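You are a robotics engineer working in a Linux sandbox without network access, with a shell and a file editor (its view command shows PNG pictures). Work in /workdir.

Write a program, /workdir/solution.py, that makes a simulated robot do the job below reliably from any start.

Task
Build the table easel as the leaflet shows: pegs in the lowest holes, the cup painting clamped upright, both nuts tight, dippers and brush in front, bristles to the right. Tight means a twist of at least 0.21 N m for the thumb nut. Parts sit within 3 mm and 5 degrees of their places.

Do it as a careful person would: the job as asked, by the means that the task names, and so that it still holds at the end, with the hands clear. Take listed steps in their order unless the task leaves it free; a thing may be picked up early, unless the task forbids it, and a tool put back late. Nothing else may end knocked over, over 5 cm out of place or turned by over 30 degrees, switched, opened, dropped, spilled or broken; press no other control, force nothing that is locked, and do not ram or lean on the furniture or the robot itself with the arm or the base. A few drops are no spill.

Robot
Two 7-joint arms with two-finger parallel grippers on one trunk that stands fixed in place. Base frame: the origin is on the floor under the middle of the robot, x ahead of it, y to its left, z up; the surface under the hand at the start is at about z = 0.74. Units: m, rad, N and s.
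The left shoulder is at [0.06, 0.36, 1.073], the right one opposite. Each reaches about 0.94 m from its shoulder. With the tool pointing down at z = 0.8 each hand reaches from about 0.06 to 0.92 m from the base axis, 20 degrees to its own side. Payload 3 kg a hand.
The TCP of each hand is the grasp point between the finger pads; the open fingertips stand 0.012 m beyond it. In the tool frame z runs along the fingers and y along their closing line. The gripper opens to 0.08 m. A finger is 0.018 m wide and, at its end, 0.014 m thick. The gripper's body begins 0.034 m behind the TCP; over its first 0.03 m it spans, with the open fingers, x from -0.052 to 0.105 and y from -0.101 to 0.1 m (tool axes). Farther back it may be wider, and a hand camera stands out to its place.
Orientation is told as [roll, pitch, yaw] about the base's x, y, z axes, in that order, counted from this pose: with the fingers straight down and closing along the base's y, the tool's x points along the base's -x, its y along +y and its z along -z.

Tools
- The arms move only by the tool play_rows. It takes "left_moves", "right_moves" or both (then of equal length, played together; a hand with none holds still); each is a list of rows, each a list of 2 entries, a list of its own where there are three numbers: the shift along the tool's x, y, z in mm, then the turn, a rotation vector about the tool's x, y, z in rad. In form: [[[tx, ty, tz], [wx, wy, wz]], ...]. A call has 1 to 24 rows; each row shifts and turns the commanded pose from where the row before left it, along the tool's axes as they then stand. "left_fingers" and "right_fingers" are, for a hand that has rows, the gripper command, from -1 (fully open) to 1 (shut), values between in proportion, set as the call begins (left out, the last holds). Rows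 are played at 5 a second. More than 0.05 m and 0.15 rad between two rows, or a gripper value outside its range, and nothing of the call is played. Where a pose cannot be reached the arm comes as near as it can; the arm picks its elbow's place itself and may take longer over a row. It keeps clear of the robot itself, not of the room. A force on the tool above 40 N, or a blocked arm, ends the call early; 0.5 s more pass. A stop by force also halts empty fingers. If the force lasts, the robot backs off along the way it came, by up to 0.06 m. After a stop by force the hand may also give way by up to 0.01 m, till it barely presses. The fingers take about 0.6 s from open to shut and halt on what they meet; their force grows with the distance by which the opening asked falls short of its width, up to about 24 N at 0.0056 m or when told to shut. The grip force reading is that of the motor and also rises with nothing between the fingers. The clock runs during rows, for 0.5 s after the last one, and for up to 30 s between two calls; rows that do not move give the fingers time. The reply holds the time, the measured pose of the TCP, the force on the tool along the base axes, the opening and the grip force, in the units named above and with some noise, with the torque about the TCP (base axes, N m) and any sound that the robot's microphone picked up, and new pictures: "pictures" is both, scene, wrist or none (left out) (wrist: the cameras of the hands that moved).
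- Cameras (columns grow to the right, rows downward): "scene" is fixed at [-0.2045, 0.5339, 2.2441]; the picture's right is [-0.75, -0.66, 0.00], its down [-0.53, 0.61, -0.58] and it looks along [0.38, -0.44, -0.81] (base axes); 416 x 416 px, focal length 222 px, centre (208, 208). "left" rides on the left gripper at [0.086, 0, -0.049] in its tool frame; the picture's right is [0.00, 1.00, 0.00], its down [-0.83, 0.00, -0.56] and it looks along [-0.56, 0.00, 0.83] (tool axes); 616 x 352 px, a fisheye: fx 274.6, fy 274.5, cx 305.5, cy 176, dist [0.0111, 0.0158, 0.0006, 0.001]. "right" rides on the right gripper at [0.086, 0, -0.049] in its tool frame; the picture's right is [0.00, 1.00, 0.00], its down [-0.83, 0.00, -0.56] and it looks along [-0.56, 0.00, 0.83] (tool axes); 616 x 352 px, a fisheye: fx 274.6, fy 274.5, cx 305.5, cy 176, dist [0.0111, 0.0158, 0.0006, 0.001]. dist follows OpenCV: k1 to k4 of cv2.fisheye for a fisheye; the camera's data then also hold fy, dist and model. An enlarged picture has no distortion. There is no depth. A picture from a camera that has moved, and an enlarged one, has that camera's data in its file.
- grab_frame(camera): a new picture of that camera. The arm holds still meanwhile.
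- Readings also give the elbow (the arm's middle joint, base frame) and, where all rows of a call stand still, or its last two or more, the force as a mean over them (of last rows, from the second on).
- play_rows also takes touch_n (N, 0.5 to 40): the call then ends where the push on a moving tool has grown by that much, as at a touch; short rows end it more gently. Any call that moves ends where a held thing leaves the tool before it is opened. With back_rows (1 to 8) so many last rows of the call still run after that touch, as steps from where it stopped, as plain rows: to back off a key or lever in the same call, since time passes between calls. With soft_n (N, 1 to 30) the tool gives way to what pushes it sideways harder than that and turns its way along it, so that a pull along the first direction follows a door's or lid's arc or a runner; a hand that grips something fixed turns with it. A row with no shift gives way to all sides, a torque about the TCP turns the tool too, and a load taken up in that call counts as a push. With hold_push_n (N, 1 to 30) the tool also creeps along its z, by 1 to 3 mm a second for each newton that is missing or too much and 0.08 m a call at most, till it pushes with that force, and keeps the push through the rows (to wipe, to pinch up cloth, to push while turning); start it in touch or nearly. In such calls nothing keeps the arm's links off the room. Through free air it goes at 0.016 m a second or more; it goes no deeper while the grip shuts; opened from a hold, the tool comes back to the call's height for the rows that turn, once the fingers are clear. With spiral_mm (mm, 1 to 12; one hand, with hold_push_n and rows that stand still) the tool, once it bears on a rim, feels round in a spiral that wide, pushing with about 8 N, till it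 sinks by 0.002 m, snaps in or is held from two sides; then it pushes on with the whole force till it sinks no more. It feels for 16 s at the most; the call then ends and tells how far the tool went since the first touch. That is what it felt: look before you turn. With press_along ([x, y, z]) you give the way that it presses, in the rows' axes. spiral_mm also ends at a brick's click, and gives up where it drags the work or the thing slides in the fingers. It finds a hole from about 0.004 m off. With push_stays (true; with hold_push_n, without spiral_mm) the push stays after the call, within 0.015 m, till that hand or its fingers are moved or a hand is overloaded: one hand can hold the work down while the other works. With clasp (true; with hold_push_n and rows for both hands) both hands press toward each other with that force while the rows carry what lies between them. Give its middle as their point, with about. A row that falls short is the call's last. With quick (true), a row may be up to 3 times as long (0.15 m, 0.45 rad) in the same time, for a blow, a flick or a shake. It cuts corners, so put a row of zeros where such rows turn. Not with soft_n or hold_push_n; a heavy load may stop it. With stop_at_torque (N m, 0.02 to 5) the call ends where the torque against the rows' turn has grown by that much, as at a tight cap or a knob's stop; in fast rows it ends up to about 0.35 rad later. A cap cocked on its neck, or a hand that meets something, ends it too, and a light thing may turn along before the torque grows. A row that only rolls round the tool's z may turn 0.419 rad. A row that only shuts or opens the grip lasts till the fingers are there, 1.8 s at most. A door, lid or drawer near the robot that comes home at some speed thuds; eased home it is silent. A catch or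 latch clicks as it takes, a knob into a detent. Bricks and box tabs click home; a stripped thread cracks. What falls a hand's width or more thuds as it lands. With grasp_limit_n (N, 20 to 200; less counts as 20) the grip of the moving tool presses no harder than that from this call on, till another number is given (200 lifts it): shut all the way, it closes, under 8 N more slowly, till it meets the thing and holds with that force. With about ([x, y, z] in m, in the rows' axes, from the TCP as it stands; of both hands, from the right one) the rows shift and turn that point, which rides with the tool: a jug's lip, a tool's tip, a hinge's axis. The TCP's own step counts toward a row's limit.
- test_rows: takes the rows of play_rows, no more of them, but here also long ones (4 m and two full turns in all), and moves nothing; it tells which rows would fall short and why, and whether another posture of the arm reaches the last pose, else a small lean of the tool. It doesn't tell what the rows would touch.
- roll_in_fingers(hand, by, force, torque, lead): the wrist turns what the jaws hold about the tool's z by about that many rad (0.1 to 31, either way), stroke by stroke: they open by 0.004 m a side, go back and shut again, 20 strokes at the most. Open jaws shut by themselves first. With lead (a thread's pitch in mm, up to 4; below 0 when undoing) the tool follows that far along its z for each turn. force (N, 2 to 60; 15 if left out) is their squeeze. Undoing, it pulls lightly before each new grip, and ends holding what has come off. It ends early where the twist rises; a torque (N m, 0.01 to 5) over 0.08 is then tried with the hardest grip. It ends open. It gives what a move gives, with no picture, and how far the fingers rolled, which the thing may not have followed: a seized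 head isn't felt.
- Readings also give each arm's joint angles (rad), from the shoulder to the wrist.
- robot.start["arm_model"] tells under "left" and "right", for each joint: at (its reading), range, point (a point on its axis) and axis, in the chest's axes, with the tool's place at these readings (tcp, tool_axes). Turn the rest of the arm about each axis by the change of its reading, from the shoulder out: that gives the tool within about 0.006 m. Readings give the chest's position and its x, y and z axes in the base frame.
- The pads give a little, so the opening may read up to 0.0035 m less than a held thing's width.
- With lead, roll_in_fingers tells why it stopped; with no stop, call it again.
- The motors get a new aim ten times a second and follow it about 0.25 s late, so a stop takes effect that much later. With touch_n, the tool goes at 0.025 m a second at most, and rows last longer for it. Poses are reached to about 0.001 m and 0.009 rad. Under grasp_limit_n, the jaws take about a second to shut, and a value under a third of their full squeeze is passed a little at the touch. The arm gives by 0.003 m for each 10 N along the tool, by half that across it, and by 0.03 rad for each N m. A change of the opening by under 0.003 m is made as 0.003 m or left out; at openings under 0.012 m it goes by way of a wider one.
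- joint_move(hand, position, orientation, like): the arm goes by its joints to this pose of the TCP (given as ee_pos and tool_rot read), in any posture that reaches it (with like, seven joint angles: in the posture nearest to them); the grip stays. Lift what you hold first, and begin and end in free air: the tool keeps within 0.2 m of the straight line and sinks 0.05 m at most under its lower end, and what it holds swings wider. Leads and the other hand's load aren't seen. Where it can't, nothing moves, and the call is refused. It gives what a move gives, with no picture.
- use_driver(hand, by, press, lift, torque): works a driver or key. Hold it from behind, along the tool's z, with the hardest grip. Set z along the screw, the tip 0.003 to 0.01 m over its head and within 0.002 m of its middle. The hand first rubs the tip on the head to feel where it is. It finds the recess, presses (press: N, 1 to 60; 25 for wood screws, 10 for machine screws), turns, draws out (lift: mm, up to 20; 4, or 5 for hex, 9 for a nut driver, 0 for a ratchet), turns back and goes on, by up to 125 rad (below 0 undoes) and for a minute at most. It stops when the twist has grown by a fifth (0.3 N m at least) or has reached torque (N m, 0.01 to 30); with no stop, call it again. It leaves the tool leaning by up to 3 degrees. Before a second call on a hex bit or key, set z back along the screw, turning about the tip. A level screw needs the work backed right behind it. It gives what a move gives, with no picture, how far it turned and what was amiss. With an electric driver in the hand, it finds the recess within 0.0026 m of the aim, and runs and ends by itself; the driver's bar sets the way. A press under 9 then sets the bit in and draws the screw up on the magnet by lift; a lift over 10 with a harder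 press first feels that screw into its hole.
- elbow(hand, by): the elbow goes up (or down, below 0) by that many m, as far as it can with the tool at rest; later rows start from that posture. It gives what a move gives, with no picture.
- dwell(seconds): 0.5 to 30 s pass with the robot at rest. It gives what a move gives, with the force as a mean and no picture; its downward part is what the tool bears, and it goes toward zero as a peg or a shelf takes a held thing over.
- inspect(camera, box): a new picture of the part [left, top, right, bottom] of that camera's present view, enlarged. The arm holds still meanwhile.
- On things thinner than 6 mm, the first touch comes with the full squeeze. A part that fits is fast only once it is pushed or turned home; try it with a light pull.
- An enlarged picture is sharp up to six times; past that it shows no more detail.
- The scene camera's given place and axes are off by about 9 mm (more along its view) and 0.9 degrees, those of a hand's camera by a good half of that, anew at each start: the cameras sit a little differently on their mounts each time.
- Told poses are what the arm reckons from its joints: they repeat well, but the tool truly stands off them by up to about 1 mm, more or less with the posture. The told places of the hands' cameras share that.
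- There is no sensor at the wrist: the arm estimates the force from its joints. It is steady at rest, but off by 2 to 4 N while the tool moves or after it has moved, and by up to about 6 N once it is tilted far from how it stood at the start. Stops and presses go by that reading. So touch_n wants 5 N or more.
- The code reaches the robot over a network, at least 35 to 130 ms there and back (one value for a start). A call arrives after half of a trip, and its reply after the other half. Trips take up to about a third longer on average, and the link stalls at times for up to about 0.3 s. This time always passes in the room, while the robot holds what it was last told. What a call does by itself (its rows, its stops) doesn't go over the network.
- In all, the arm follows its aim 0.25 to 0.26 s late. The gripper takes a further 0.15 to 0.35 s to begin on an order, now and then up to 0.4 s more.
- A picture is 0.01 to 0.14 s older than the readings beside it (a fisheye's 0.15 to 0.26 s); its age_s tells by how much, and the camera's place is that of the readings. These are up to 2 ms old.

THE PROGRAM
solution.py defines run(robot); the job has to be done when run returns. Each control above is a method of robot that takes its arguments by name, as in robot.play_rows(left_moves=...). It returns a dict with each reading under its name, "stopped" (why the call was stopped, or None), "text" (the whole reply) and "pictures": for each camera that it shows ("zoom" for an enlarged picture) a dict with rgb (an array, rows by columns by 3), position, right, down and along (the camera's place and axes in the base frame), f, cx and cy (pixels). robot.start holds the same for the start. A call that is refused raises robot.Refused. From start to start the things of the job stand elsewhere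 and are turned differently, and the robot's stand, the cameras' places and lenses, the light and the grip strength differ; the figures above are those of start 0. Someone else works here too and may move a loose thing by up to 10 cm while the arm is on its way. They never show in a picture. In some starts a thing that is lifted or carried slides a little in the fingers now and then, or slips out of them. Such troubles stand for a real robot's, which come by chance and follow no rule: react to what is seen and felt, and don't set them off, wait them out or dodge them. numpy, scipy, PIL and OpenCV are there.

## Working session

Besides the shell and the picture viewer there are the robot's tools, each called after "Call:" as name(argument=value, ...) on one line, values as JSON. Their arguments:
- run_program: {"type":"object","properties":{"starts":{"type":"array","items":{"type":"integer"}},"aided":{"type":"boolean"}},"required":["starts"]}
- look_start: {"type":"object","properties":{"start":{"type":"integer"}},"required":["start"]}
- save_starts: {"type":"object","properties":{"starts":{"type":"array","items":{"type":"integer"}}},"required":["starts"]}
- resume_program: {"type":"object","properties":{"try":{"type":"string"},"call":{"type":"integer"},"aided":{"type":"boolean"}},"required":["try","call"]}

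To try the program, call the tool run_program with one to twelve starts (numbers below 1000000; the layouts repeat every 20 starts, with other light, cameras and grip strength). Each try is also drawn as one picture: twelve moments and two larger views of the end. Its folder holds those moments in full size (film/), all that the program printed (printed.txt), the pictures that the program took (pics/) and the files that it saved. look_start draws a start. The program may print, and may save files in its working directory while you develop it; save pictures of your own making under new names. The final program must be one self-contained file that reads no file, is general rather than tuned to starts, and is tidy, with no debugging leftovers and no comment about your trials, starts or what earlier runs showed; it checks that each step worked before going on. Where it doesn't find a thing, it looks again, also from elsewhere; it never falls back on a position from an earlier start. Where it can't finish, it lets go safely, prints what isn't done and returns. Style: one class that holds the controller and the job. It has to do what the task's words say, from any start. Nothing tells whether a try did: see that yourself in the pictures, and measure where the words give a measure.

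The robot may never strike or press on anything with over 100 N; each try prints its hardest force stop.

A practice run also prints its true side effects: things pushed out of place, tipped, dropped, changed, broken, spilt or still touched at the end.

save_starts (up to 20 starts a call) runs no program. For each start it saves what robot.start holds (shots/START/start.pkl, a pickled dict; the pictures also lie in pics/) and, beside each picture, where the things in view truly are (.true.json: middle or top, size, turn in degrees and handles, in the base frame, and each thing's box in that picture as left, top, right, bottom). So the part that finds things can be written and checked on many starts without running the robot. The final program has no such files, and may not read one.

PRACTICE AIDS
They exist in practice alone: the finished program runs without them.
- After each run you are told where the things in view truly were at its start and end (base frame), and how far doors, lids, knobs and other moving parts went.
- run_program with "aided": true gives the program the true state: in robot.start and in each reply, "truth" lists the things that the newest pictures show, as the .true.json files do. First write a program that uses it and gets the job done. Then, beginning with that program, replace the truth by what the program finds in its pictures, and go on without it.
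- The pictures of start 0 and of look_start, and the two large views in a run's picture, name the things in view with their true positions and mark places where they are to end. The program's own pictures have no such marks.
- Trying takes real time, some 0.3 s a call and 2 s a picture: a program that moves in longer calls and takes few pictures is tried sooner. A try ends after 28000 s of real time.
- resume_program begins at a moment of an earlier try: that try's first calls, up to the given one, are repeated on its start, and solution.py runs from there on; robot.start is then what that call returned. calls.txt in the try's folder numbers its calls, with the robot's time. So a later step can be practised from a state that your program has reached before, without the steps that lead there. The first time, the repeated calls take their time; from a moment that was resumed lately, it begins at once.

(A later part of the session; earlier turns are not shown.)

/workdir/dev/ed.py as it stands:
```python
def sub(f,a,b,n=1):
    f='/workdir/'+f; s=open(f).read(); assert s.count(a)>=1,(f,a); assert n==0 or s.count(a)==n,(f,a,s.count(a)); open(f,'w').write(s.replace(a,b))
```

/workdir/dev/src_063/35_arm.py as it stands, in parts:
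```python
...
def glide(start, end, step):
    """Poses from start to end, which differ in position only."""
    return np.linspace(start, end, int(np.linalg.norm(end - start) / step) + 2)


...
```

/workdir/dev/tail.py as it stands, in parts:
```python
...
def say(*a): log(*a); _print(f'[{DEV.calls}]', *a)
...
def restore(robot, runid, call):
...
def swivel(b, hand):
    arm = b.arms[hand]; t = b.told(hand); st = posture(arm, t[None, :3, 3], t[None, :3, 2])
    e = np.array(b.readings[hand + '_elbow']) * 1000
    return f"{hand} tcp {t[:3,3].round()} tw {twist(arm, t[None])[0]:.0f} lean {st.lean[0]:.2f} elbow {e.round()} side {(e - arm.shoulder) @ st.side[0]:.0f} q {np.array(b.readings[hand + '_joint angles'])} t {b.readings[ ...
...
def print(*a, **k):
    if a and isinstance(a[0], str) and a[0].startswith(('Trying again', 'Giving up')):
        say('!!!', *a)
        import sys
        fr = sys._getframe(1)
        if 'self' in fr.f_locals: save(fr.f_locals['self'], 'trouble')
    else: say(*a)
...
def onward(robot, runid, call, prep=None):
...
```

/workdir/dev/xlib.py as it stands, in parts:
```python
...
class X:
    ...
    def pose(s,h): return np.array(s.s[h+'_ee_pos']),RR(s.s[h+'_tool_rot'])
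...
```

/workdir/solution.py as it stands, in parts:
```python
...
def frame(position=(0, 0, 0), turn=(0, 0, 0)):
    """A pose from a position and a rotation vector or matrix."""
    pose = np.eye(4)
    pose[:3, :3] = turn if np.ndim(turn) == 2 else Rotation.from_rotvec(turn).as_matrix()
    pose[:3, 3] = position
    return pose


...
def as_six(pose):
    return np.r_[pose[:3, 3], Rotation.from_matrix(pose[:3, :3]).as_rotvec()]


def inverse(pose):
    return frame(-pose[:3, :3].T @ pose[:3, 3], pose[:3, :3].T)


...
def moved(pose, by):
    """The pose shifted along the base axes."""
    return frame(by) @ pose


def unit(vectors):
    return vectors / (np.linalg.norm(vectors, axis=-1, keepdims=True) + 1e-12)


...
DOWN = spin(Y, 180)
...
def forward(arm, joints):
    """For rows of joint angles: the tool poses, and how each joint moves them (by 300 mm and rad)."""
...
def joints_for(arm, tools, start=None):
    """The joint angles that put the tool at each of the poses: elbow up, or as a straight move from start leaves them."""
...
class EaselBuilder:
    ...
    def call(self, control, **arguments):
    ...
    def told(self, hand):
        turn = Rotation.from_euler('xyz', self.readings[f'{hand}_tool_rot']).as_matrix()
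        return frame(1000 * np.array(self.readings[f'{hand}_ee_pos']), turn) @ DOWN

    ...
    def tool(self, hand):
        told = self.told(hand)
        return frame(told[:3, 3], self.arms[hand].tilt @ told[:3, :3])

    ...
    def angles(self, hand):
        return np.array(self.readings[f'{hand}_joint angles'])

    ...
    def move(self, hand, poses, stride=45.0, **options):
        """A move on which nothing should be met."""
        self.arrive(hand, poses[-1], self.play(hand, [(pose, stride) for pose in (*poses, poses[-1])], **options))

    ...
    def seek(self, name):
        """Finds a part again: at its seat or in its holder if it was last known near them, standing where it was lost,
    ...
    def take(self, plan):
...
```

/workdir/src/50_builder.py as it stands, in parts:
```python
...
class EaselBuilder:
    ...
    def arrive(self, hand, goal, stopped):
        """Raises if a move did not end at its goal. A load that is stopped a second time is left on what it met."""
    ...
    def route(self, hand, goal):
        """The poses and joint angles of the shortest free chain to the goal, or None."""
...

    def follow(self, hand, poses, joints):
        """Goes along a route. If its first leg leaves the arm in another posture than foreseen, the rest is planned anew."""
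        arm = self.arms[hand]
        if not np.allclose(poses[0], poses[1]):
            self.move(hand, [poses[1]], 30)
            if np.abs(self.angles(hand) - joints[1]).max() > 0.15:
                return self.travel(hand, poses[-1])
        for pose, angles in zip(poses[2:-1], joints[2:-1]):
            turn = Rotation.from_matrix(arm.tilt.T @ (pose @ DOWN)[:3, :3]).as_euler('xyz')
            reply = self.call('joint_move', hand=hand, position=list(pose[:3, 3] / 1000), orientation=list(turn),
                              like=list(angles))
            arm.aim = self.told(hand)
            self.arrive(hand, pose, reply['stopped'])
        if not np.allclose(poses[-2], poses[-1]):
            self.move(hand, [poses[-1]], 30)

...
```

```bash
cd /workdir; sed -n 360,400p runs/066_start259/calls.txt | cut -c1-330; ls runs/066_start259
```

```text
360 648.1 s play_rows
361 648.2 s inspect
362 650.4 s joint_move
363 652.0 s play_rows
364 652.0 s inspect
365 654.3 s joint_move
366 654.4 s inspect
367 657.2 s joint_move
368 658.9 s play_rows
369 659.0 s inspect
370 660.2 s play_rows
371 662.6 s play_rows
372 663.8 s play_rows
373 666.1 s play_rows
374 669.0 s play_rows
375 671.8 s play_rows
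376 673.5 s joint_move
377 675.4 s play_rows
378 676.4 s play_rows
379 677.8 s play_rows
380 680.1 s play_rows
381 683.3 s play_rows
382 684.4 s play_rows
383 686.2 s play_rows
384 687.7 s play_rows
385 692.6 s joint_move
386 693.8 s play_rows
387 693.8 s inspect
388 695.5 s play_rows
389 699.3 s joint_move
390 699.4 s inspect
391 701.9 s joint_move
392 702.0 s inspect
393 704.9 s joint_move
394 705.0 s inspect
395 709.3 s joint_move
396 710.9 s play_rows
397 710.9 s inspect
398 712.2 s play_rows
399 714.5 s play_rows
400 715.7 s play_rows
calls.txt
film
film.png
log.txt
pics
printed.txt
solution.py
state_0363.pkl
state_0373.pkl
state_0374.pkl
state_0393.pkl
state_0401.pkl
state_0402.pkl
state_0422.pkl
state_0431.pkl
state_0432.pkl
v074.pkl
v075.pkl
v076.pkl
v077.pkl
v078.pkl
v079.pkl
v080.pkl
v081.pkl
v082.pkl
v083.pkl
v084.pkl
v085.pkl
v086.pkl
v087.pkl
v088.pkl
```

```bash
cd /workdir; grep "obs foot\|obs rail\|obs right washer\|obs right nut" runs/066_start259/log.txt | cut -c1-120 | head -50; cat runs/066_start259/printed.txt | tail -20 | cut -c1-400; sed -n 25,95p src/50_builder.py; cat dev/tail.py
```

```text
[368]    obs right nut [773.8  -87.58 751.98] [ -0.07   0.04 -90.  ]
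[391]    obs right nut [773.02 -88.4  753.05] [ -0.04  -0.87 -90.  ]
[391]    obs right nut [772.75 -87.49 752.79] [ -0.57  -0.66 -90.  ]
[391]    obs right nut [772.71 -87.65 752.88] [ -0.69  -0.66 -90.  ]
[391]    obs right nut [773.16 -88.28 774.45] [179.82   0.34 -90.  ]
[391]    obs right nut [772.97 -87.3  773.98] [-179.95    0.2   -90.  ]
[391]    obs right nut [772.95 -87.44 774.06] [-179.9     0.19  -90.  ]
[393]    obs right washer [752.3  -43.99 982.11] [ 0.08 -0.34 27.37]
[396]    obs right nut [773.46 -87.54 751.99] [ -0.05   0.01 -90.01]
[420]    obs right nut [772.92 -87.17 752.51] [ -0.91  -0.31 -90.01]
[420]    obs right nut [772.83 -87.48 752.56] [ -0.62  -0.56 -90.  ]
[420]    obs right nut [772.66 -87.68 752.3 ] [ -0.55  -0.67 -90.  ]
[420]    obs right nut [773.17 -86.99 773.75] [-179.77   -0.13  -90.01]
[420]    obs right nut [773.01 -87.3  773.7 ] [-179.83   -0.24  -90.01]
[420]    obs right nut [772.81 -87.51 773.44] [-179.96    0.09  -90.01]
[422]    obs right washer [751.25 -44.78 983.97] [ 0.18 -0.74 27.37]
[425]    obs right nut [773.34 -88.03 751.99] [ -0.01   0.05 -90.01]
[449]    obs right nut [772.57 -87.65 752.86] [ -0.63  -0.56 -90.  ]
[449]    obs right nut [772.59 -88.17 752.39] [ -0.49  -0.68 -90.  ]
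[449]    obs right nut [772.47 -87.75 752.3 ] [ -0.66  -0.56 -90.  ]
[449]    obs right nut [772.58 -87.71 774.3 ] [-179.76    0.21  -90.01]
[449]    obs right nut [772.68 -88.2  773.71] [-179.83   -0.09  -90.01]
[449]    obs right nut [772.59 -87.71 773.56] [-179.75   -0.09  -90.01]
[373] !!! Trying again: joint_move was refused: it found no way there; nothing moved.
[374] !!! Trying again: joint_move was refused: it found no way there; nothing moved.
[374] !!! Trying again: joint_move was refused: it found no way there; nothing moved.
[401] !!! Trying again: joint_move was refused: it found no way there; nothing moved.
[402] !!! Trying again: joint_move was refused: it found no way there; nothing moved.
[402] !!! Trying again: joint_move was refused: it found no way there; nothing moved.
[431] !!! Trying again: joint_move was refused: it found no way there; nothing moved.
[432] !!! Giving up: joint_move was refused: it found no way there; nothing moved. Not done: the setting on of the right nut, the setting on of the left nut, the right nut, the left nut, the tightening of the right nut, the tightening of the left nut, the right dipper, the left dipper, the brush, the check of the painting.
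        self.last_eye, self.shunned, self.tried = None, [], []

    def describe_arm(self, hand):
        model, picture = self.readings['arm_model'][hand], self.readings['pictures'][hand]
        sense = -np.sign(np.dot(model['axis'][6], model['tool_axes'][2]))
        points = 1000 * np.add(model['point'], self.readings['chest position'])
        shoulder = points[1]
        return Record(points=points, axes=unit(np.array(model['axis'])), joints=np.array(model['at']), sense=sense,
                      first=self.told(hand), shoulder=shoulder, middle=sense * np.degrees(np.mean(model['range'][6])),
                      lens=inverse(self.told(hand)) @ self.told_camera(picture), picture=picture,
                      park=frame(shoulder * (1, 1.12, 1) + (350, 0, 50)) @ DOWN,
                      aim=self.told(hand), lens_error=np.eye(4), tilt=np.eye(3), held=None)

    # ------------------------------------------------------------ readings and plain moves

    def call(self, control, **arguments):
        try:
            reply = getattr(self.robot, control)(**arguments)
        except self.robot.Refused as refusal:
            raise RuntimeError(f'{control} was refused: {refusal}') from refusal
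        self.readings.update(reply)
        for hand, arm in self.arms.items():
            if arm.held:
                self.check_grip(hand)
        return reply

    def told(self, hand):
        turn = Rotation.from_euler('xyz', self.readings[f'{hand}_tool_rot']).as_matrix()
        return frame(1000 * np.array(self.readings[f'{hand}_ee_pos']), turn) @ DOWN

    @staticmethod
    def told_camera(picture):
        axes = Rotation.from_matrix(np.c_[picture['right'], picture['down'], picture['along']])
        return frame(1000 * np.array(picture['position']), axes.as_matrix())

    def tool(self, hand):
        told = self.told(hand)
        return frame(told[:3, 3], self.arms[hand].tilt @ told[:3, :3])

    def opening(self, hand):
        return 1000 * self.readings[f'{hand}_width']

    def angles(self, hand):
        return np.array(self.readings[f'{hand}_joint angles'])

    def force(self, hand):
        return np.array(self.readings[f'{hand}_contact_force'])

    def play(self, hand, legs, **options):
        """Moves through legs of (pose, longest step); tells why it was stopped, or None."""
        arm = self.arms[hand]
        legs = [(frame(pose[:3, 3], arm.tilt.T @ pose[:3, :3]), stride) for pose, stride in legs]
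        rows = rows_through(arm.aim, legs)
        for first in range(0, len(rows), 24):
            stopped = self.call('play_rows', **{f'{hand}_moves': rows[first:first + 24]}, **options)['stopped']
            if stopped:
                arm.aim = self.told(hand)
                return stopped
        arm.aim = legs[-1][0]
        return None

    def move(self, hand, poses, stride=45.0, **options):
        """A move on which nothing should be met."""
        self.arrive(hand, poses[-1], self.play(hand, [(pose, stride) for pose in (*poses, poses[-1])], **options))

    def slide(self, hand, legs, **options):
        """Like play, but by legs of (shift from where the tool truly stands, longest step)."""
        arm = self.arms[hand]
        start = frame(arm.aim[:3, 3], arm.tilt @ arm.aim[:3, :3])
        return self.play(hand, [(moved(start, by), stride) for by, stride in legs], **options)



# ======================================================== development only
import time, pickle, os, glob, traceback
np.set_printoptions(precision=2, suppress=True, linewidth=200)
DEV = Record(calls=0, n=0, t0=time.time(), quiet=False)
def show(T): return f"{T[:3,3]} {Rotation.from_matrix(T[:3,:3]).as_euler('xyz',degrees=True)}"
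_print = print
def log(*a):
    with open('log.txt', 'a') as f: _print(f'[{DEV.calls}]', *a, file=f)
def say(*a): log(*a); _print(f'[{DEV.calls}]', *a)
class Proxy:
    def __init__(s, robot): s.r = robot; s.start = robot.start; s.Refused = robot.Refused
    def __getattr__(s, k):
        def f(**kw):
            r = getattr(s.r, k)(**kw); DEV.calls += 1
            for l in r['text'].split('\n'):
                if l and not l.startswith(('left_','right_','time_s','chest','left joints','right joints','taken','every row')) and 'times; it has' not in l: log('   >>', k, l[:300])
            if r.get('stopped'): log('   STOP', r['stopped'][:200])
            return r
        return f
_snap = EaselBuilder.snap
def snap(self, hand, points=None):
    v = _snap(self, hand, points); v.n = DEV.n; DEV.n += 1
    d = dict(vars(v)); d['image'] = (v.image * 255).round().astype(np.uint8); d['fits'] = []; d['call'] = DEV.calls
    v.dump = d; pickle.dump(d, open(f'v{v.n:03d}.pkl', 'wb'))
    return v
EaselBuilder.snap = snap
_fit = fit
def fit(model, guess, views, doubt, cover=(), search=True):
    r = _fit(model, guess, views, doubt, cover, search)
    name = [k for k, m in globals().items() if m is model][0]
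    for v in views:
        if hasattr(v, 'dump'):
            v.dump['fits'].append(dict(name=name, guess=guess, pose=r.pose, score=r.score, share=r.share, doubt=doubt, cover=list(cover), count=len(r.points)))
            pickle.dump(v.dump, open(f'v{v.n:03d}.pkl', 'wb'))
            if not DEV.quiet: log(f'   fit v{v.n} {name} share {r.share:.2f} score {r.score:.2f} n {len(r.points)} change', as_six(inverse(guess) @ r.pose) * [1, 1, 1, 57.3, 57.3, 57.3])
    return r
def wrap(name, before=None, after=None):
    f = getattr(EaselBuilder, name, None)
    if f is None: return
    def g(self, *a, **k):
        if before: before(self, *a, **k)
        r = f(self, *a, **k)
        if after: after(self, r, *a, **k)
        return r
    setattr(EaselBuilder, name, g)
def save(self, tag):
    d = {k: v for k, v in vars(self).items() if k != 'robot'}
    pickle.dump((d, DEV.calls, DEV.n), open(f'state_{DEV.calls:04d}.pkl', 'wb'))
    log(f'=== STATE {tag} robot time {self.readings["time_s"]} real {time.time() - DEV.t0:.0f}')
def restore(robot, runid, call):
    self = EaselBuilder.__new__(EaselBuilder)
    d, DEV.calls, DEV.n = pickle.load(open(glob.glob(f'/workdir/runs/{runid}*/state_{call:04d}.pkl')[0], 'rb'))
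    vars(self).update(d); self.robot = Proxy(robot); self.readings.update(robot.start)
    site = self.parts['foot'].seat
    for item in LEAFLET: vars(self.parts[item.name]).update(vars(item))
    self.parts['foot'].seat = site
    for a in self.arms.values(): a.park = frame(a.shoulder * (1, 1.12, 1) + (350, 0, 50)) @ DOWN
    return self
def quiet(v): DEV.quiet = v
wrap('detect', lambda s, *a, **k: quiet(True), lambda s, r, *a, **k: (quiet(False), log('   detect', np.array([f.score for f in r[:6]]))))
wrap('calibrate', None, lambda s, r, h: log('calib', h, as_six(s.arms[h].lens_error) * [1, 1, 1, 1e3, 1e3, 1e3], 'tilt', as_six(frame(turn=s.arms[h].tilt))[3:] * 1000, 'foot', show(s.place('foot'))))
wrap('find_loose', None, lambda s, r, n, *a, **k: log('found', n, show(s.place(n)) if r else 'NOT'))
wrap('find_tray', None, lambda s, r, *a: log('tray', r and show(s.tray)))
wrap('observe', None, lambda s, r, n, d, v: [log('   obs', k, show(s.place(k))) for k in n])
wrap('gap_doubt', None, lambda s, r, n, d, p: log('   gap', np.sqrt(np.diag(r)), 'off', as_six(inverse(s.seat(s.parts[n[0]])) @ s.place(n[0]))[:3]) if len(n) > 1 else 0)
def ori(p,yaw=0,pitch=0,roll=0): return frame(p)@spin(Z,yaw)@spin(X,roll)@spin(Y,-pitch)@DOWN
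_play = EaselBuilder.play
def play(self, hand, legs, **o):
    r = _play(self, hand, legs, **o)
    if legs[-1][1] < 16:
        d = as_six(inverse(legs[-1][0]) @ self.tool(hand))
        log(f'   play {hand} {o} to', legs[-1][0][:3, 3], 'err', (self.tool(hand) - legs[-1][0])[:3, 3], d[3:] * 1000, 'F', np.array(self.readings[hand + '_contact_force']), f'w {self.opening(hand):.1f}')
    return r
EaselBuilder.play = play
wrap('set_fingers', None, lambda s, r, h, o: log('   fingers', h, o, s.opening(h), s.readings[h + '_grasp_force'], 'F', np.array(s.readings[h + '_contact_force'])))
wrap('take', lambda s, p: log('TAKE', p.name, p.hand, f'{p.cost:.1f}', show(p.tool @ DOWN), 'opening', p.grip.opening))
wrap('put', lambda s, p: log('PUT', p.name))
wrap('choose_site', None, lambda s, r: (log('site', show(inverse(s.tray) @ s.parts['foot'].seat), show(s.parts['foot'].seat)), save(s, 'survey')))
wrap('install', None, lambda s, r, n, *a, **k: (log('  off seat', as_six(inverse(s.seat(s.parts[n])) @ s.place(n)) * [1, 1, 1, 57.3, 57.3, 57.3]) if s.parts[n].on else 0, save(s, n)))
def swivel(b, hand):
    arm = b.arms[hand]; t = b.told(hand); st = posture(arm, t[None, :3, 3], t[None, :3, 2])
    e = np.array(b.readings[hand + '_elbow']) * 1000
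    return f"{hand} tcp {t[:3,3].round()} tw {twist(arm, t[None])[0]:.0f} lean {st.lean[0]:.2f} elbow {e.round()} side {(e - arm.shoulder) @ st.side[0]:.0f} q {np.array(b.readings[hand + '_joint angles'])} t {b.readings['time_s']}"
wrap('follow', None, lambda s, r, h, p, j: log('   went', [tuple(x) for x in p[1:-1, :3, 3].round().astype(int).tolist()], swivel(s, h), 'dq', np.abs(np.array(s.readings[h + '_joint angles']) - j[-1]).max().round(2)))
def steps(robot, runid, call, names, prep=None):
    if runid: b = restore(robot, runid, call)
    else:
        b = EaselBuilder(Proxy(robot)); b.survey(); b.choose_site()
    if prep: prep(b)
    try:
        for n in names: b.persist(b.install, n)
    except Exception:
        log(traceback.format_exc()[-900:]); save(b, 'crash')
    return b
_slide = EaselBuilder.slide
def slide(self, hand, legs, **o):
    p = self.tool(hand)[:3, 3].copy(); EaselBuilder.play = _play
    try: r = _slide(self, hand, legs, **o)
    finally: EaselBuilder.play = play
    log(f'   slide {hand} {o} by', legs[-1][0], 'left', p + legs[-1][0] - self.tool(hand)[:3, 3], 'F', np.array(self.readings[hand + '_contact_force']), f'w {self.opening(hand):.1f}')
    return r
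EaselBuilder.slide = slide

def sight_before(s, p, g): DEV.held = s.parts[p.name].pose.copy()
def sight_after(s, r, p, g):
    d = as_six(frame(p.grip.pose[:3, 3] * 0) @ s.parts[p.name].pose @ inverse(DEV.held)) * [1, 1, 1, 57.3, 57.3, 57.3]
    log('   INHAND', p.name, d)
wrap('sight', sight_before, sight_after)
wrap('seek', lambda s, n: log('SEEK', n, show(s.place(n))), lambda s, r, n: log('   sought', n, s.parts[n].stage, show(s.place(n))))
def print(*a, **k):
    if a and isinstance(a[0], str) and a[0].startswith(('Trying again', 'Giving up')):
        say('!!!', *a)
        import sys
        fr = sys._getframe(1)
        if 'self' in fr.f_locals: save(fr.f_locals['self'], 'trouble')
    else: say(*a)
def whole(robot): EaselBuilder(Proxy(robot)).run()
def onward(robot, runid, call, prep=None):
    b = restore(robot, runid, call); b.survey = b.choose_site = lambda: None
    if prep: prep(b)
    global save
    _save = save
    def save(self, tag):
        k = {n: vars(self).pop(n) for n in ('survey', 'choose_site')}; _save(self, tag); vars(self).update(k)
    b.run()
```

View /workdir/runs/066_start259/film.png

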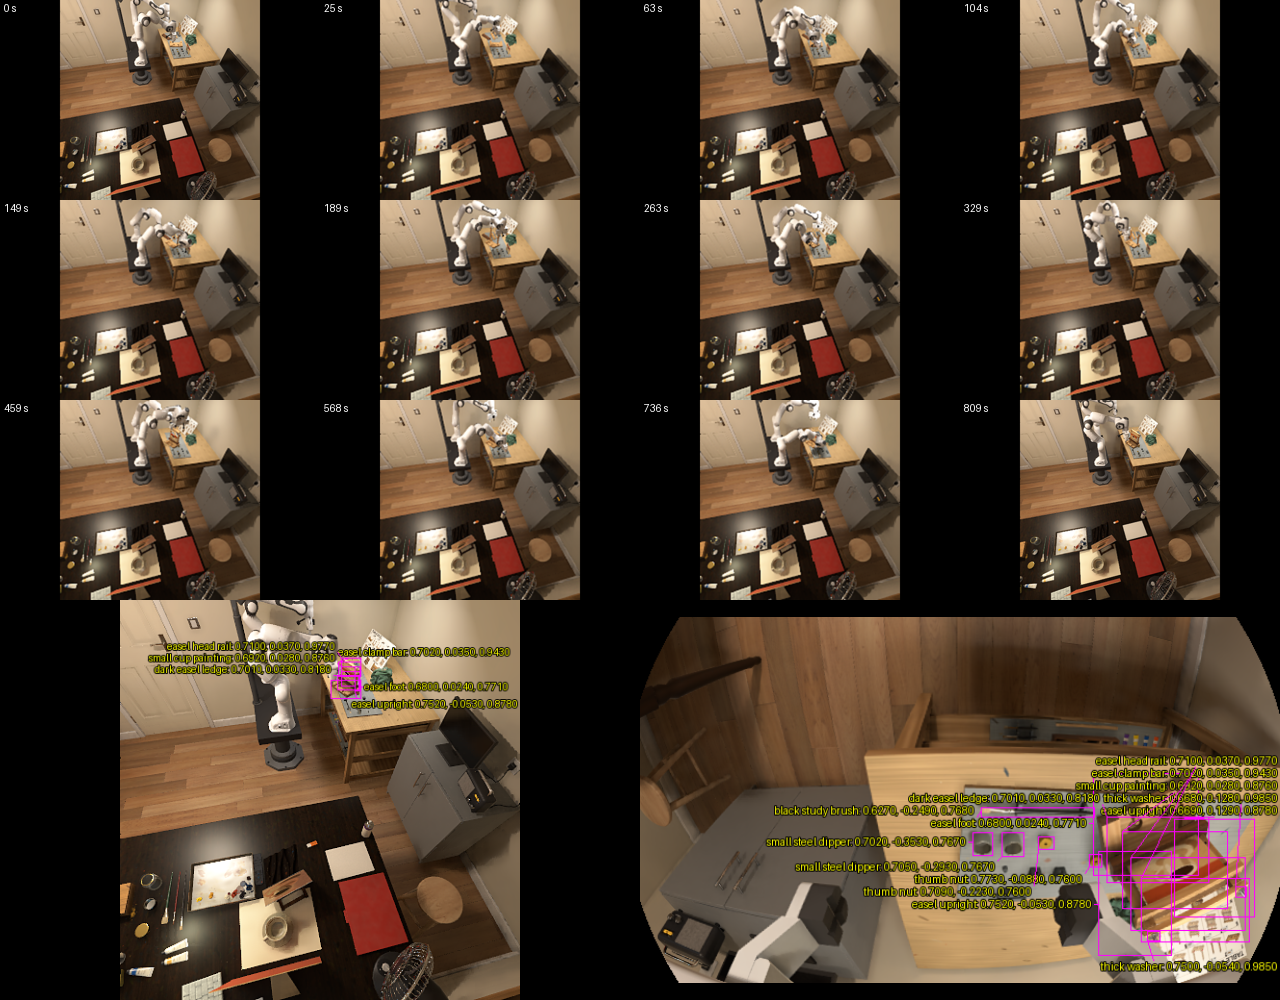

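```bash
cd /workdir; cat dev/build.sh; cat dev/x.py; cat > dev/probe.py <<'E'
def run(robot):
    b = restore(robot, '065_start259', 363)
    n = 'right nut'; part = b.parts[n]
    part.lost = True; b.seek(n)
    plan = b.plan(n, part); b.take(plan); hand = plan.hand; arm = b.arms[hand]
    goal = b.goal(plan, 32) @ inverse(part.pose)
    high = moved(b.tool(hand), (0, -70, 270))
    b.move(hand, [moved(b.tool(hand), (0, -70, 70)), high], 30)
    say('at', swivel(b, hand))
    def jm(pose, like, tag):
        turn = Rotation.from_matrix(arm.tilt.T @ (pose @ DOWN)[:3, :3]).as_euler('xyz')
        k = {} if like is None else dict(like=list(like))
        try:
            b.call('joint_move', hand=hand, position=list(pose[:3, 3] / 1000), orientation=list(turn), **k)
            arm.aim = b.told(hand); say(tag, 'OK', swivel(b, hand)); return True
        except RuntimeError as e:
            say(tag, 'REFUSED', pose[:3, 3].round(), like, str(e)[-90:]); return False
    def test(pose, tag):
        d = as_six(inverse(b.tool(hand)) @ pose); rel = inverse(b.tool(hand)) @ pose
        r = robot.test_rows(**{f'{hand}_moves': [[rel[:3, 3].tolist(), Rotation.from_matrix(rel[:3, :3]).as_rotvec().tolist()]]})
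        say(tag, 'TEST', r['text'][:500])
    up = moved(goal, 60 * Z); inward = unit((arm.shoulder - goal[:3, 3]) * (1, 1, 0))
    far = moved(up, 160 * inward)
    for tag, p in (('far', far), ('up', up)): test(p, tag)
    q0 = b.angles(hand); q1 = joints_for(arm, far[None])[0]
    if not jm(far, q1, 'direct far'):
        for s in np.linspace(0, 1, 7)[1:]:
            q = q0 + s * (q1 - q0); p = forward(arm, q[None])[0][0]
            p = frame(p[:3, 3], arm.tilt @ p[:3, :3])
            jm(p, q, f'share {s:.2f}')
    test(up, 'up from here')
    jm(up, joints_for(arm, up[None])[0], 'to up')
E
dev/build.sh probe.py; tail -5 solution.py
```

```text
#!/bin/bash
# build.sh            -> clean final file;  build.sh X.py -> with dev tail and X.py
cd /workdir
python3 - "$@" <<'P'
import glob,sys
parts={f:open(f).read() for f in sorted(glob.glob('src/*.py'))}
more=''.join(v for f,v in parts.items() if f.startswith('src/6'))
s=''.join(v for f,v in parts.items() if not f.startswith('src/6')).replace('#MORE#\n',more)
import re
s=re.sub(r'\n+(# -{60,} )',r'\n\n\n\1',s)
if len(sys.argv)>1: s+=open('dev/tail.py').read()+open('dev/'+sys.argv[1]).read()
open('solution.py','w').write(s); compile(s,'solution.py','exec')
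P
def run(robot): whole(robot)
            q = q0 + s * (q1 - q0); p = forward(arm, q[None])[0][0]
            p = frame(p[:3, 3], arm.tilt @ p[:3, :3])
            jm(p, q, f'share {s:.2f}')
    test(up, 'up from here')
    jm(up, joints_for(arm, up[None])[0], 'to up')
```

Call:
resume_program(try="065_start259", call=364)

```text
start 259: the program crashed; ended at 654 s after 2 calls; force stops 0; side effects: none; picture: runs/067_start259/film.png
truly, at the start (base frame, m): easel foot middle [0.741, 0.001, 0.771], turned -13.0 degrees; easel upright middle [0.903, 0.387, 0.877], turned -93.0 degrees; ledge peg middle [0.798, -0.168, 0.768], turned -93.0 degrees; thick washer middle [0.79, -0.298, 0.763], turned -93.0 degrees; small steel dipper middle [0.705, -0.293, 0.767], turned -93.0 degrees; easel upright middle [0.898, 0.287, 0.877], turned -93.0 degrees; ledge peg middle [0.794, -0.228, 0.768], turned -93.0 degrees; thick washer middle [0.787, -0.358, 0.763], turned -93.0 degrees; small steel dipper middle [0.702, -0.353, 0.767], turned -93.0 degrees; dark easel ledge middle [0.618, 0.29, 0.762], turned -70.0 degrees; small cup painting middle [0.876, -0.273, 0.817], turned -93.0 degrees; easel clamp bar middle [0.763, 0.291, 0.761], turned -90.0 degrees; easel head rail middle [0.833, 0.326, 0.758], turned -93.0 degrees; black study brush middle [0.627, -0.249, 0.768], turned -93.0 degrees; thumb nut middle [0.712, -0.164, 0.76], turned -93.0 degrees; thumb nut middle [0.709, -0.223, 0.76], turned -93.0 degrees
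truly, at the end (base frame, m): easel foot middle [0.679, 0.03, 0.771], turned -63.0 degrees; easel upright middle [0.665, 0.135, 0.877], turned 117.0 degrees; thick washer middle [0.754, -0.044, 0.985], turned -48.0 degrees; small steel dipper middle [0.705, -0.293, 0.767], turned -93.0 degrees; easel upright middle [0.755, -0.043, 0.878], turned -63.0 degrees; thick washer middle [0.663, 0.134, 0.984], turned -18.0 degrees; small steel dipper middle [0.702, -0.353, 0.767], turned -93.0 degrees; dark easel ledge middle [0.701, 0.041, 0.818], turned -63.0 degrees; small cup painting middle [0.694, 0.037, 0.876], turned -63.0 degrees; easel clamp bar middle [0.702, 0.042, 0.943], turned -63.0 degrees; easel head rail middle [0.71, 0.045, 0.977], turned 117.0 degrees; black study brush middle [0.627, -0.249, 0.768], turned -93.0 degrees; thumb nut middle [0.774, -0.088, 0.76], turned -91.0 degrees; thumb nut middle [0.709, -0.223, 0.76], turned -93.0 degrees; easel work board middle [0.768, 0.034, 0.76], turned -93.0 degrees
Traceback (most recent call last):
  File "solution.py", line 1914, in run
    plan = b.plan(n, part); b.take(plan); hand = plan.hand; arm = b.arms[hand]
  File "solution.py", line 1322, in plan
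    cost, tool, like = self.taking(hand, name, grip, fixed[hand])
                       ~~~~~~~~~~~^^^^^^^^^^^^^^^^^^^^^^^^^^^^^^^
  File "solution.py", line 1290, in taking
    for tried in self.tried:
                 ^^^^^^^^^^
AttributeError: 'EaselBuilder' object has no attribute 'tried'
```

```bash
cd /workdir; sed -i "s/    n = 'right nut'; part = b.parts\[n\]/    n = 'right nut'; part = b.parts[n]; b.tried = []/" dev/probe.py; dev/build.sh probe.py
```

```text
(no output)
```

Call:
resume_program(try="065_start259", call=364)

```text
start 259: the program ran to its end; ended at 680 s after 21 calls; force stops 0; side effects: easel nut0 is still touched; picture: runs/068_start259/film.png
truly, at the start (base frame, m): easel foot middle [0.741, 0.001, 0.771], turned -13.0 degrees; easel upright middle [0.903, 0.387, 0.877], turned -93.0 degrees; ledge peg middle [0.798, -0.168, 0.768], turned -93.0 degrees; thick washer middle [0.79, -0.298, 0.763], turned -93.0 degrees; small steel dipper middle [0.705, -0.293, 0.767], turned -93.0 degrees; easel upright middle [0.898, 0.287, 0.877], turned -93.0 degrees; ledge peg middle [0.794, -0.228, 0.768], turned -93.0 degrees; thick washer middle [0.787, -0.358, 0.763], turned -93.0 degrees; small steel dipper middle [0.702, -0.353, 0.767], turned -93.0 degrees; dark easel ledge middle [0.618, 0.29, 0.762], turned -70.0 degrees; small cup painting middle [0.876, -0.273, 0.817], turned -93.0 degrees; easel clamp bar middle [0.763, 0.291, 0.761], turned -90.0 degrees; easel head rail middle [0.833, 0.326, 0.758], turned -93.0 degrees; black study brush middle [0.627, -0.249, 0.768], turned -93.0 degrees; thumb nut middle [0.712, -0.164, 0.76], turned -93.0 degrees; thumb nut middle [0.709, -0.223, 0.76], turned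 -93.0 degrees
truly, at the end (base frame, m): easel foot middle [0.679, 0.03, 0.771], turned -63.0 degrees; easel upright middle [0.664, 0.135, 0.878], turned 117.0 degrees; thick washer middle [0.754, -0.044, 0.985], turned -48.0 degrees; small steel dipper middle [0.705, -0.293, 0.767], turned -93.0 degrees; easel upright middle [0.755, -0.043, 0.878], turned -63.0 degrees; thick washer middle [0.663, 0.134, 0.985], turned -18.0 degrees; small steel dipper middle [0.702, -0.353, 0.767], turned -93.0 degrees; dark easel ledge middle [0.701, 0.041, 0.818], turned -63.0 degrees; small cup painting middle [0.694, 0.037, 0.876], turned -63.0 degrees; easel clamp bar middle [0.702, 0.042, 0.943], turned -63.0 degrees; easel head rail middle [0.71, 0.045, 0.977], turned 117.0 degrees; black study brush middle [0.627, -0.249, 0.768], turned -93.0 degrees; thumb nut middle [0.754, -0.044, 1.093], turned 176.0 degrees; thumb nut middle [0.709, -0.223, 0.76], turned -93.0 degrees; easel work board middle [0.768, 0.034, 0.76], turned -93.0 degrees
[373] at right tcp [ 774. -162. 1069.] tw -141 lean 0.71 elbow [ 302. -345. 1291.] side -3 q [0.03 0.58 0.1  1.37 0.79 1.21 1.39] t 669.0
[373] far TEST right hand would fall short: row 1 (row 1: joint 7 at its end (1 is at the shoulder); short by 0.053 m and 0.471 rad; another posture of the arm reaches the last pose)
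[373] up TEST right hand would fall short: row 1 (row 1: joint 7 at its end (1 is at the shoulder); short by 0.046 m and 0.593 rad; another posture of the arm reaches the last pose)
[373] direct far REFUSED [ 604. -110. 1101.] [ 0.39 -0.08  0.03  2.29 -1.02  0.38 -1.81] joint_move was refused: it found no way there; nothing moved
[374] share 0.17 OK right tcp [ 750. -173. 1051.] tw -107 lean 0.45 elbow [ 275. -333. 1317.] side -2 q [0.09 0.47 0.09 1.53 0.49 1.06 0.86] t 670.7
[375] share 0.33 OK right tcp [ 730. -186. 1054.] tw -69 lean 0.18 elbow [ 246. -327. 1339.] side -5 q [0.13 0.36 0.1  1.68 0.18 0.93 0.33] t 672.2
[376] share 0.50 OK right tcp [ 713. -187. 1068.] tw -29 lean 0.07 elbow [ 215. -325. 1358.] side -9 q [ 0.15  0.26  0.13  1.83 -0.14  0.79 -0.19] t 673.7
[377] share 0.67 OK right tcp [ 689. -172. 1085.] tw 14 lean 0.26 elbow [ 182. -323. 1374.] side -10 q [ 0.23  0.14  0.1   1.98 -0.43  0.65 -0.74] t 675.1
[378] share 0.83 OK right tcp [ 655. -144. 1098.] tw 60 lean 0.37 elbow [ 148. -327. 1386.] side -10 q [ 0.24  0.04  0.13  2.13 -0.72  0.52 -1.27] t 676.6
[379] share 1.00 OK right tcp [ 604. -110. 1101.] tw 108 lean 0.41 elbow [ 111. -333. 1394.] side -5 q [ 0.26 -0.08  0.16  2.29 -1.01  0.37 -1.81] t 678.2
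[379] up from here TEST every row is in reach
[380] to up OK right tcp [ 748.  -43. 1101.] tw 109 lean 0.39 elbow [ 229. -269. 1337.] side -8 q [ 0.54  0.38 -0.1   1.71 -0.76  0.45 -2.04] t 680.0
```

```bash
cd /workdir; cp dev/sol_063.py solution.py; cat runs/068_start259/printed.txt | cut -c1-700
```

```text
[373] at right tcp [ 774. -162. 1069.] tw -141 lean 0.71 elbow [ 302. -345. 1291.] side -3 q [0.03 0.58 0.1  1.37 0.79 1.21 1.39] t 669.0
[373] far TEST right hand would fall short: row 1 (row 1: joint 7 at its end (1 is at the shoulder); short by 0.053 m and 0.471 rad; another posture of the arm reaches the last pose)
[373] up TEST right hand would fall short: row 1 (row 1: joint 7 at its end (1 is at the shoulder); short by 0.046 m and 0.593 rad; another posture of the arm reaches the last pose)
[373] direct far REFUSED [ 604. -110. 1101.] [ 0.39 -0.08  0.03  2.29 -1.02  0.38 -1.81] joint_move was refused: it found no way there; nothing moved
[374] share 0.17 OK right tcp [ 750. -173. 1051.] tw -107 lean 0.45 elbow [ 275. -333. 1317.] side -2 q [0.09 0.47 0.09 1.53 0.49 1.06 0.86] t 670.7
[375] share 0.33 OK right tcp [ 730. -186. 1054.] tw -69 lean 0.18 elbow [ 246. -327. 1339.] side -5 q [0.13 0.36 0.1  1.68 0.18 0.93 0.33] t 672.2
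[376] share 0.50 OK right tcp [ 713. -187. 1068.] tw -29 lean 0.07 elbow [ 215. -325. 1358.] side -9 q [ 0.15  0.26  0.13  1.83 -0.14  0.79 -0.19] t 673.7
[377] share 0.67 OK right tcp [ 689. -172. 1085.] tw 14 lean 0.26 elbow [ 182. -323. 1374.] side -10 q [ 0.23  0.14  0.1   1.98 -0.43  0.65 -0.74] t 675.1
[378] share 0.83 OK right tcp [ 655. -144. 1098.] tw 60 lean 0.37 elbow [ 148. -327. 1386.] side -10 q [ 0.24  0.04  0.13  2.13 -0.72  0.52 -1.27] t 676.6
[379] share 1.00 OK right tcp [ 604. -110. 1101.] tw 108 lean 0.41 elbow [ 111. -333. 1394.] side -5 q [ 0.26 -0.08  0.16  2.29 -1.01  0.37 -1.81] t 678.2
[379] up from here TEST every row is in reach
[380] to up OK right tcp [ 748.  -43. 1101.] tw 109 lean 0.39 elbow [ 229. -269. 1337.] side -8 q [ 0.54  0.38 -0.1   1.71 -0.76  0.45 -2.04] t 680.0
```

```bash
cd /workdir; python3 - <<'E'
exec(open('/workdir/dev/ed.py').read())
sub('src/50_builder.py','''        for pose, angles in zip(poses[2:-1], joints[2:-1]):
            turn = Rotation.from_matrix(arm.tilt.T @ (pose @ DOWN)[:3, :3]).as_euler('xyz')
            reply = self.call('joint_move', hand=hand, position=list(pose[:3, 3] / 1000), orientation=list(turn),
                              like=list(angles))
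            arm.aim = self.told(hand)
            self.arrive(hand, pose, reply['stopped'])
''','''        for pose, start, end in zip(poses[2:-1], joints[1:], joints[2:]):
            self.swing(hand, pose, start, end)
''')
sub('src/50_builder.py','''    def follow(self, hand, poses, joints):
        """Goes along a route. If its first leg leaves the arm in another posture than foreseen, the rest is planned anew."""
        arm = self.arms[hand]
''','''    def swing(self, hand, goal, start, end):
        """Goes to a pose by the joints, from one set of angles to another; a wide swing is made in stages."""
        arm, stages = self.arms[hand], glide(start, end, 2.4)[1:]
        for pose, angles in zip([*forward(arm, stages)[0][:-1], goal], stages):
            turn = Rotation.from_matrix(arm.tilt.T @ (pose @ DOWN)[:3, :3]).as_euler('xyz')
            reply = self.call('joint_move', hand=hand, position=list(pose[:3, 3] / 1000), orientation=list(turn),
                              like=list(angles))
            arm.aim = self.told(hand)
            self.arrive(hand, pose, reply['stopped'])

    def follow(self, hand, poses, joints):
        """Goes along a route. If its first leg leaves the arm in another posture than foreseen, the rest is planned anew."""
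''')
sub('src/35_arm.py','''    """Poses from start to end, which differ in position only."""''','''    """Even steps from start to end: joint angles, or poses that differ in position only."""''')
E
cat > dev/e2.py <<'E'
def run(robot): onward(robot, '065_start259', 363)
E
dev/build.sh e2.py; (timeout 500 python3 dev/dry.py 'range(0,10)' > /tmp/dryA.txt 2>&1 &)
```

```text
(no output)
```

Call:
resume_program(try="065_start259", call=364)

```text
start 259: the program ran to its end; ended at 1282 s after 197 calls; force stops 0; side effects: none; picture: runs/069_start259/film.png
truly, at the start (base frame, m): easel foot middle [0.741, 0.001, 0.771], turned -13.0 degrees; easel upright middle [0.903, 0.387, 0.877], turned -93.0 degrees; ledge peg middle [0.798, -0.168, 0.768], turned -93.0 degrees; thick washer middle [0.79, -0.298, 0.763], turned -93.0 degrees; small steel dipper middle [0.705, -0.293, 0.767], turned -93.0 degrees; easel upright middle [0.898, 0.287, 0.877], turned -93.0 degrees; ledge peg middle [0.794, -0.228, 0.768], turned -93.0 degrees; thick washer middle [0.787, -0.358, 0.763], turned -93.0 degrees; small steel dipper middle [0.702, -0.353, 0.767], turned -93.0 degrees; dark easel ledge middle [0.618, 0.29, 0.762], turned -70.0 degrees; small cup painting middle [0.876, -0.273, 0.817], turned -93.0 degrees; easel clamp bar middle [0.763, 0.291, 0.761], turned -90.0 degrees; easel head rail middle [0.833, 0.326, 0.758], turned -93.0 degrees; black study brush middle [0.627, -0.249, 0.768], turned -93.0 degrees; thumb nut middle [0.712, -0.164, 0.76], turned -93.0 degrees; thumb nut middle [0.709, -0.223, 0.76], turned -93.0 degrees
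truly, at the end (base frame, m): easel foot middle [0.679, 0.03, 0.771], turned -63.0 degrees; easel upright middle [0.664, 0.135, 0.878], turned 117.0 degrees; thick washer middle [0.754, -0.044, 0.984], turned -47.0 degrees; small steel dipper middle [0.634, 0.052, 0.773], turned -97.0 degrees; easel upright middle [0.754, -0.043, 0.878], turned -63.0 degrees; thick washer middle [0.664, 0.134, 0.984], turned -13.0 degrees; small steel dipper middle [0.67, -0.019, 0.773], turned -33.0 degrees; dark easel ledge middle [0.7, 0.041, 0.818], turned -63.0 degrees; small cup painting middle [0.693, 0.037, 0.876], turned -63.0 degrees; easel clamp bar middle [0.701, 0.042, 0.943], turned -63.0 degrees; easel head rail middle [0.709, 0.045, 0.977], turned 117.0 degrees; black study brush middle [0.62, -0.001, 0.79], turned -63.0 degrees; thumb nut middle [0.754, -0.044, 0.994], turned 164.0 degrees; thumb nut middle [0.663, 0.134, 0.994], turned -79.0 degrees
[373] !!! Trying again: the right nut slipped out of the fingers.
[557] The easel is built.
```

```bash
cd /workdir; cp dev/sol_063.py solution.py; cat /tmp/dryA.txt; grep -v "fit v\|obs " runs/069_start259/log.txt | cut -c1-220 | sed -n 22,75p
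```

```text
0 right dipper [ -73. -320.] ok ('right dipper:r0',)  1s
1 rail [196. 187.] ok ('rail:l2',)  1s
2 right dipper [ -96. -265.] ok ('right dipper:r0',)  1s
3 right dipper [-158. -282.] ok ('right dipper:r0',)  1s
4 left nut [ -72. -289.] ok ('left nut:r2',)  2s
5 left nut [ -98. -198.] ok ('left nut:l2',)  4s
6 rail [173. 140.] ok ('rail:l7',)  1s
7 left dipper [ -55. -340.] ok ('left dipper:r0',)  1s
8 left nut [ -40. -230.] ok ('left nut:r2',)  2s
9 rail [214. 189.] ok ('rail:l2',)  1s
[363] SEEK right nut [ 711.23 -163.48  752.  ] [ 0.  0. 15.]
[364]    went [(696, -167, 823), (631, -185, 1034)] right tcp [ 631. -185. 1034.] tw -47 lean 0.01 elbow [ 217. -313. 1356.] side -1 q [0.28 0.27 0.01 1.78 0.01 1.25 0.04] t 654.3 dq 0.01
[365]    detect [0.86 0.82 0.4  0.35 0.34 0.32]
[365] found right nut [773.   -87.27 752.  ] [ 0.  0. -0.]
[365]    sought right nut loose [773.   -87.27 752.  ] [ 0.  0. -0.]
[365] TAKE right nut right 44.3 [773.   -92.22 767.95] [  0.  45. -90.] opening 40
[367]    went [(631, -185, 1034), (706, -152, 920)] right tcp [ 773. -131.  807.] tw -145 lean 0.70 elbow [ 365. -326. 1184.] side -1 q [0.07 0.97 0.15 1.36 0.89 0.9  1.11] t 659.1 dq 0.08
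[369]    play right {'right_fingers': 0.0} to [ 773.98 -113.84  789.05] err [-0.18 -0.46  0.95] [-2.86  3.1  -5.12] F [ 0.7  0.  -0.8] w 39.8
[370]    play right {'touch_n': 7} to [773.96 -92.57 767.9 ] err [-0.06 -0.63  1.2 ] [-2.86  3.1  -5.12] F [ 0.1 -0.5  1. ] w 39.8
[371]    fingers right 0 27.2 30.5 F [ 0.1 -0.2  1.1]
[372]    >> play_rows stopped in row 9 (right hand): the held thing left the tool; the commanded pose is now the measured one
[372]    STOP stopped in row 9 (right hand): the held thing left the tool; the commanded pose is now the measured one
[373]    fingers right 40 40.0 0.0 F [0.  0.  0.1]
[373] !!! Trying again: the right nut slipped out of the fingers.
[373] === STATE trouble robot time 667.6 real 21
[373] SEEK right nut [774.27 -87.27 781.86] [  0.28   0.17 -89.91]
[377]    went [(774, -164, 820), (410, -403, 820), (694, -66, 1034)] right tcp [ 694.  -65. 1034.] tw -83 lean 0.11 elbow [ 288. -268. 1288.] side -5 q [0.36 0.6  0.07 1.28 0.07 1.38 0.67] t 676.9 dq 0.05
[378]    fingers right 80.0 80.0 0.0 F [0.6 0.1 0.6]
[379]    detect [0.69 0.67 0.36 0.31 0.28 0.25]
[379]    detect [0.38 0.36 0.34 0.32 0.31 0.26]
[379]    detect [0.43 0.37 0.35 0.34 0.31 0.15]
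[379]    detect [0.56 0.54 0.4  0.39 0.38 0.37]
[379]    detect [0.57 0.36 0.35 0.3  0.28 0.26]
[379]    detect [0.4  0.38 0.36 0.36 0.35 0.26]
[379]    detect [0.67 0.59 0.51 0.5  0.5  0.49]
[379]    detect [0.58 0.58 0.57 0.57 0.56 0.55]
[379]    detect [0.57 0.53 0.39 0.3  0.3  0.3 ]
[379]    detect [0.51 0.37 0.37 0.35 0.32 0.26]
[379]    detect [0.49 0.49 0.45 0.36 0.29 0.29]
[379]    detect [0.58 0.54 0.41 0.41 0.4  0.39]
[379]    detect [0.55 0.38 0.38 0.28 0.28 0.27]
[379]    detect [0.38 0.37 0.36 0.29 0.27 0.26]
[379]    detect [0.46 0.46 0.42 0.42 0.38 0.33]
[379]    detect [0.62 0.39 0.39 0.38 0.35 0.3 ]
[379] found right nut [772.78 -86.39 752.  ] [0. 0. 0.]
[382]    went [(694, -66, 1034), (773, -195, 970)] right tcp [ 772. -195.  873.] tw 38 lean 0.44 elbow [ 339. -336. 1241.] side -5 q [ 0.05  0.78  0.13  1.48  0.47  0.88 -1.72] t 702.2 dq 0.01
[384]    went [(772, -195, 873), (668, -114, 873)] right tcp [ 668. -114.  873.] tw -53 lean 0.06 elbow [ 260. -262. 1311.] side 11 q [ 0.5   0.5  -0.12  2.12 -0.08  0.07  0.23] t 705.9 dq 0.04
[386]    went [(668, -114, 873), (696, -163, 873)] right tcp [ 696. -163.  873.] tw -16 lean 0.23 elbow [ 285. -319. 1306.] side -11 q [ 0.1   0.53  0.22  2.03  0.48  0.23 -0.96] t 708.5 dq 0.01
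[387]    sought right nut loose [771.94 -86.65 752.  ] [0. 0. 0.]
[387]    gap [3.69 3.03 2.26] off [-0.  0.  0.]
[388]    went [(696, -163, 873), (731, -129, 1137)] right tcp [ 730. -130. 1137.] tw 13 lean 0.16 elbow [ 259. -303. 1326.] side -1 q [ 0.27  0.43  0.03  1.34  0.15  1.27 -1.04] t 711.5 dq 0.01
[389]   off seat [-0.1   0.35 -0.3  -0.09  0.12 -0.  ]
[389] === STATE right washer robot time 711.5 real 78
[389] TAKE right nut right 55.5 [771.94 -91.6  767.95] [  0.  45. -90.] opening 40
[392]    went [(730, -130, 1137), (772, -130, 920)] right tcp [ 772. -130.  806.] tw -144 lean 0.70 elbow [ 366. -330. 1182.] side -6 q [0.05 0.98 0.18 1.36 0.86 0.89 1.12] t 718.2 dq 0.05
[394]    play right {'right_fingers': 0.0} to [ 772.9  -113.55  789.18] err [0.3  0.25 0.02] [ 5.04 -0.77 -5.21] F [-0.8 -0.9 -0.4] w 40.0
[395]    play right {'touch_n': 7} to [772.88 -92.36 767.94] err [ 0.32 -0.64  0.16] [ 5.04 -0.77 -5.21] F [-1.9 -0.2 -1.2] w 40.0
[396]    fingers right 0 27.2 30.7 F [-1.1 -0.1  0.1]
[397]    play right {} to [772.88 -92.36 797.94] err [0.52 0.76 0.06] [ 5.04 -0.77 -5.21] F [-0.2 -0.8 -0.9] w 27.2
[397] PUT right nut
[401]    went [(774, -162, 870), (604, -110, 1041)] right tcp [ 748.  -42. 1041.] tw 109 lean 0.40 elbow [ 257. -280. 1321.] side -33 q [ 0.35  0.45  0.1   1.72 -1.05  0.43 -1.8 ] t 736.6 dq 0.29
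[402]    play right {'touch_n': 10} to [ 749.02  -43.3  1025.62] err [0.78 0.1  0.48] [-1.88  3.98 -0.8 ] F [-0.4 -1.4 -1. ] w 27.2
[403]    gap [3.19 3.1  1.65] off [ 0.88 -0.56 23.44]
[404]    went [(728, 254, 1086), (609, 207, 1127)] left tcp [ 609.  207. 1127.] tw -3 lean 0.54 elbow [  94.  356. 1398.] side -2 q [ 0.23 -0.15 -0.05  2.25  0.84  0.73 -1.44] t 741.4 dq 0.01
```

```bash
cd /workdir; cmp solution.py dev/sol_063.py && echo same; ls runs | tail -3; cat runs/069_start259/printed.txt; nproc; uptime
```

```text
same
067_start259
068_start259
069_start259
[373] !!! Trying again: the right nut slipped out of the fingers.
[557] The easel is built.
2
 11:46:34 up 1 day,  8:09,  0 users,  load average: 0.00, 0.04, 0.00
```

```bash
cd /workdir; dev/build.sh; cp solution.py dev/sol_070.py; rm -rf dev/src_070; cp -r src dev/src_070; diff dev/sol_063.py solution.py | grep -c '^[<>]'; grep -n "open(\|pickle\|truth\|DEV\b" solution.py; grep -c "^class " solution.py; awk 'length>125' solution.py | wc -l; python3 -c "import runpy; print(runpy.run_path('solution.py')['run'])"; tail -6 solution.py
```

```text
71
1
6
<function run at 0x7fafdd410860>
        with contextlib.suppress(RuntimeError):
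            self.persist(self.withdraw)


def run(robot):
    EaselBuilder(robot).run()
```

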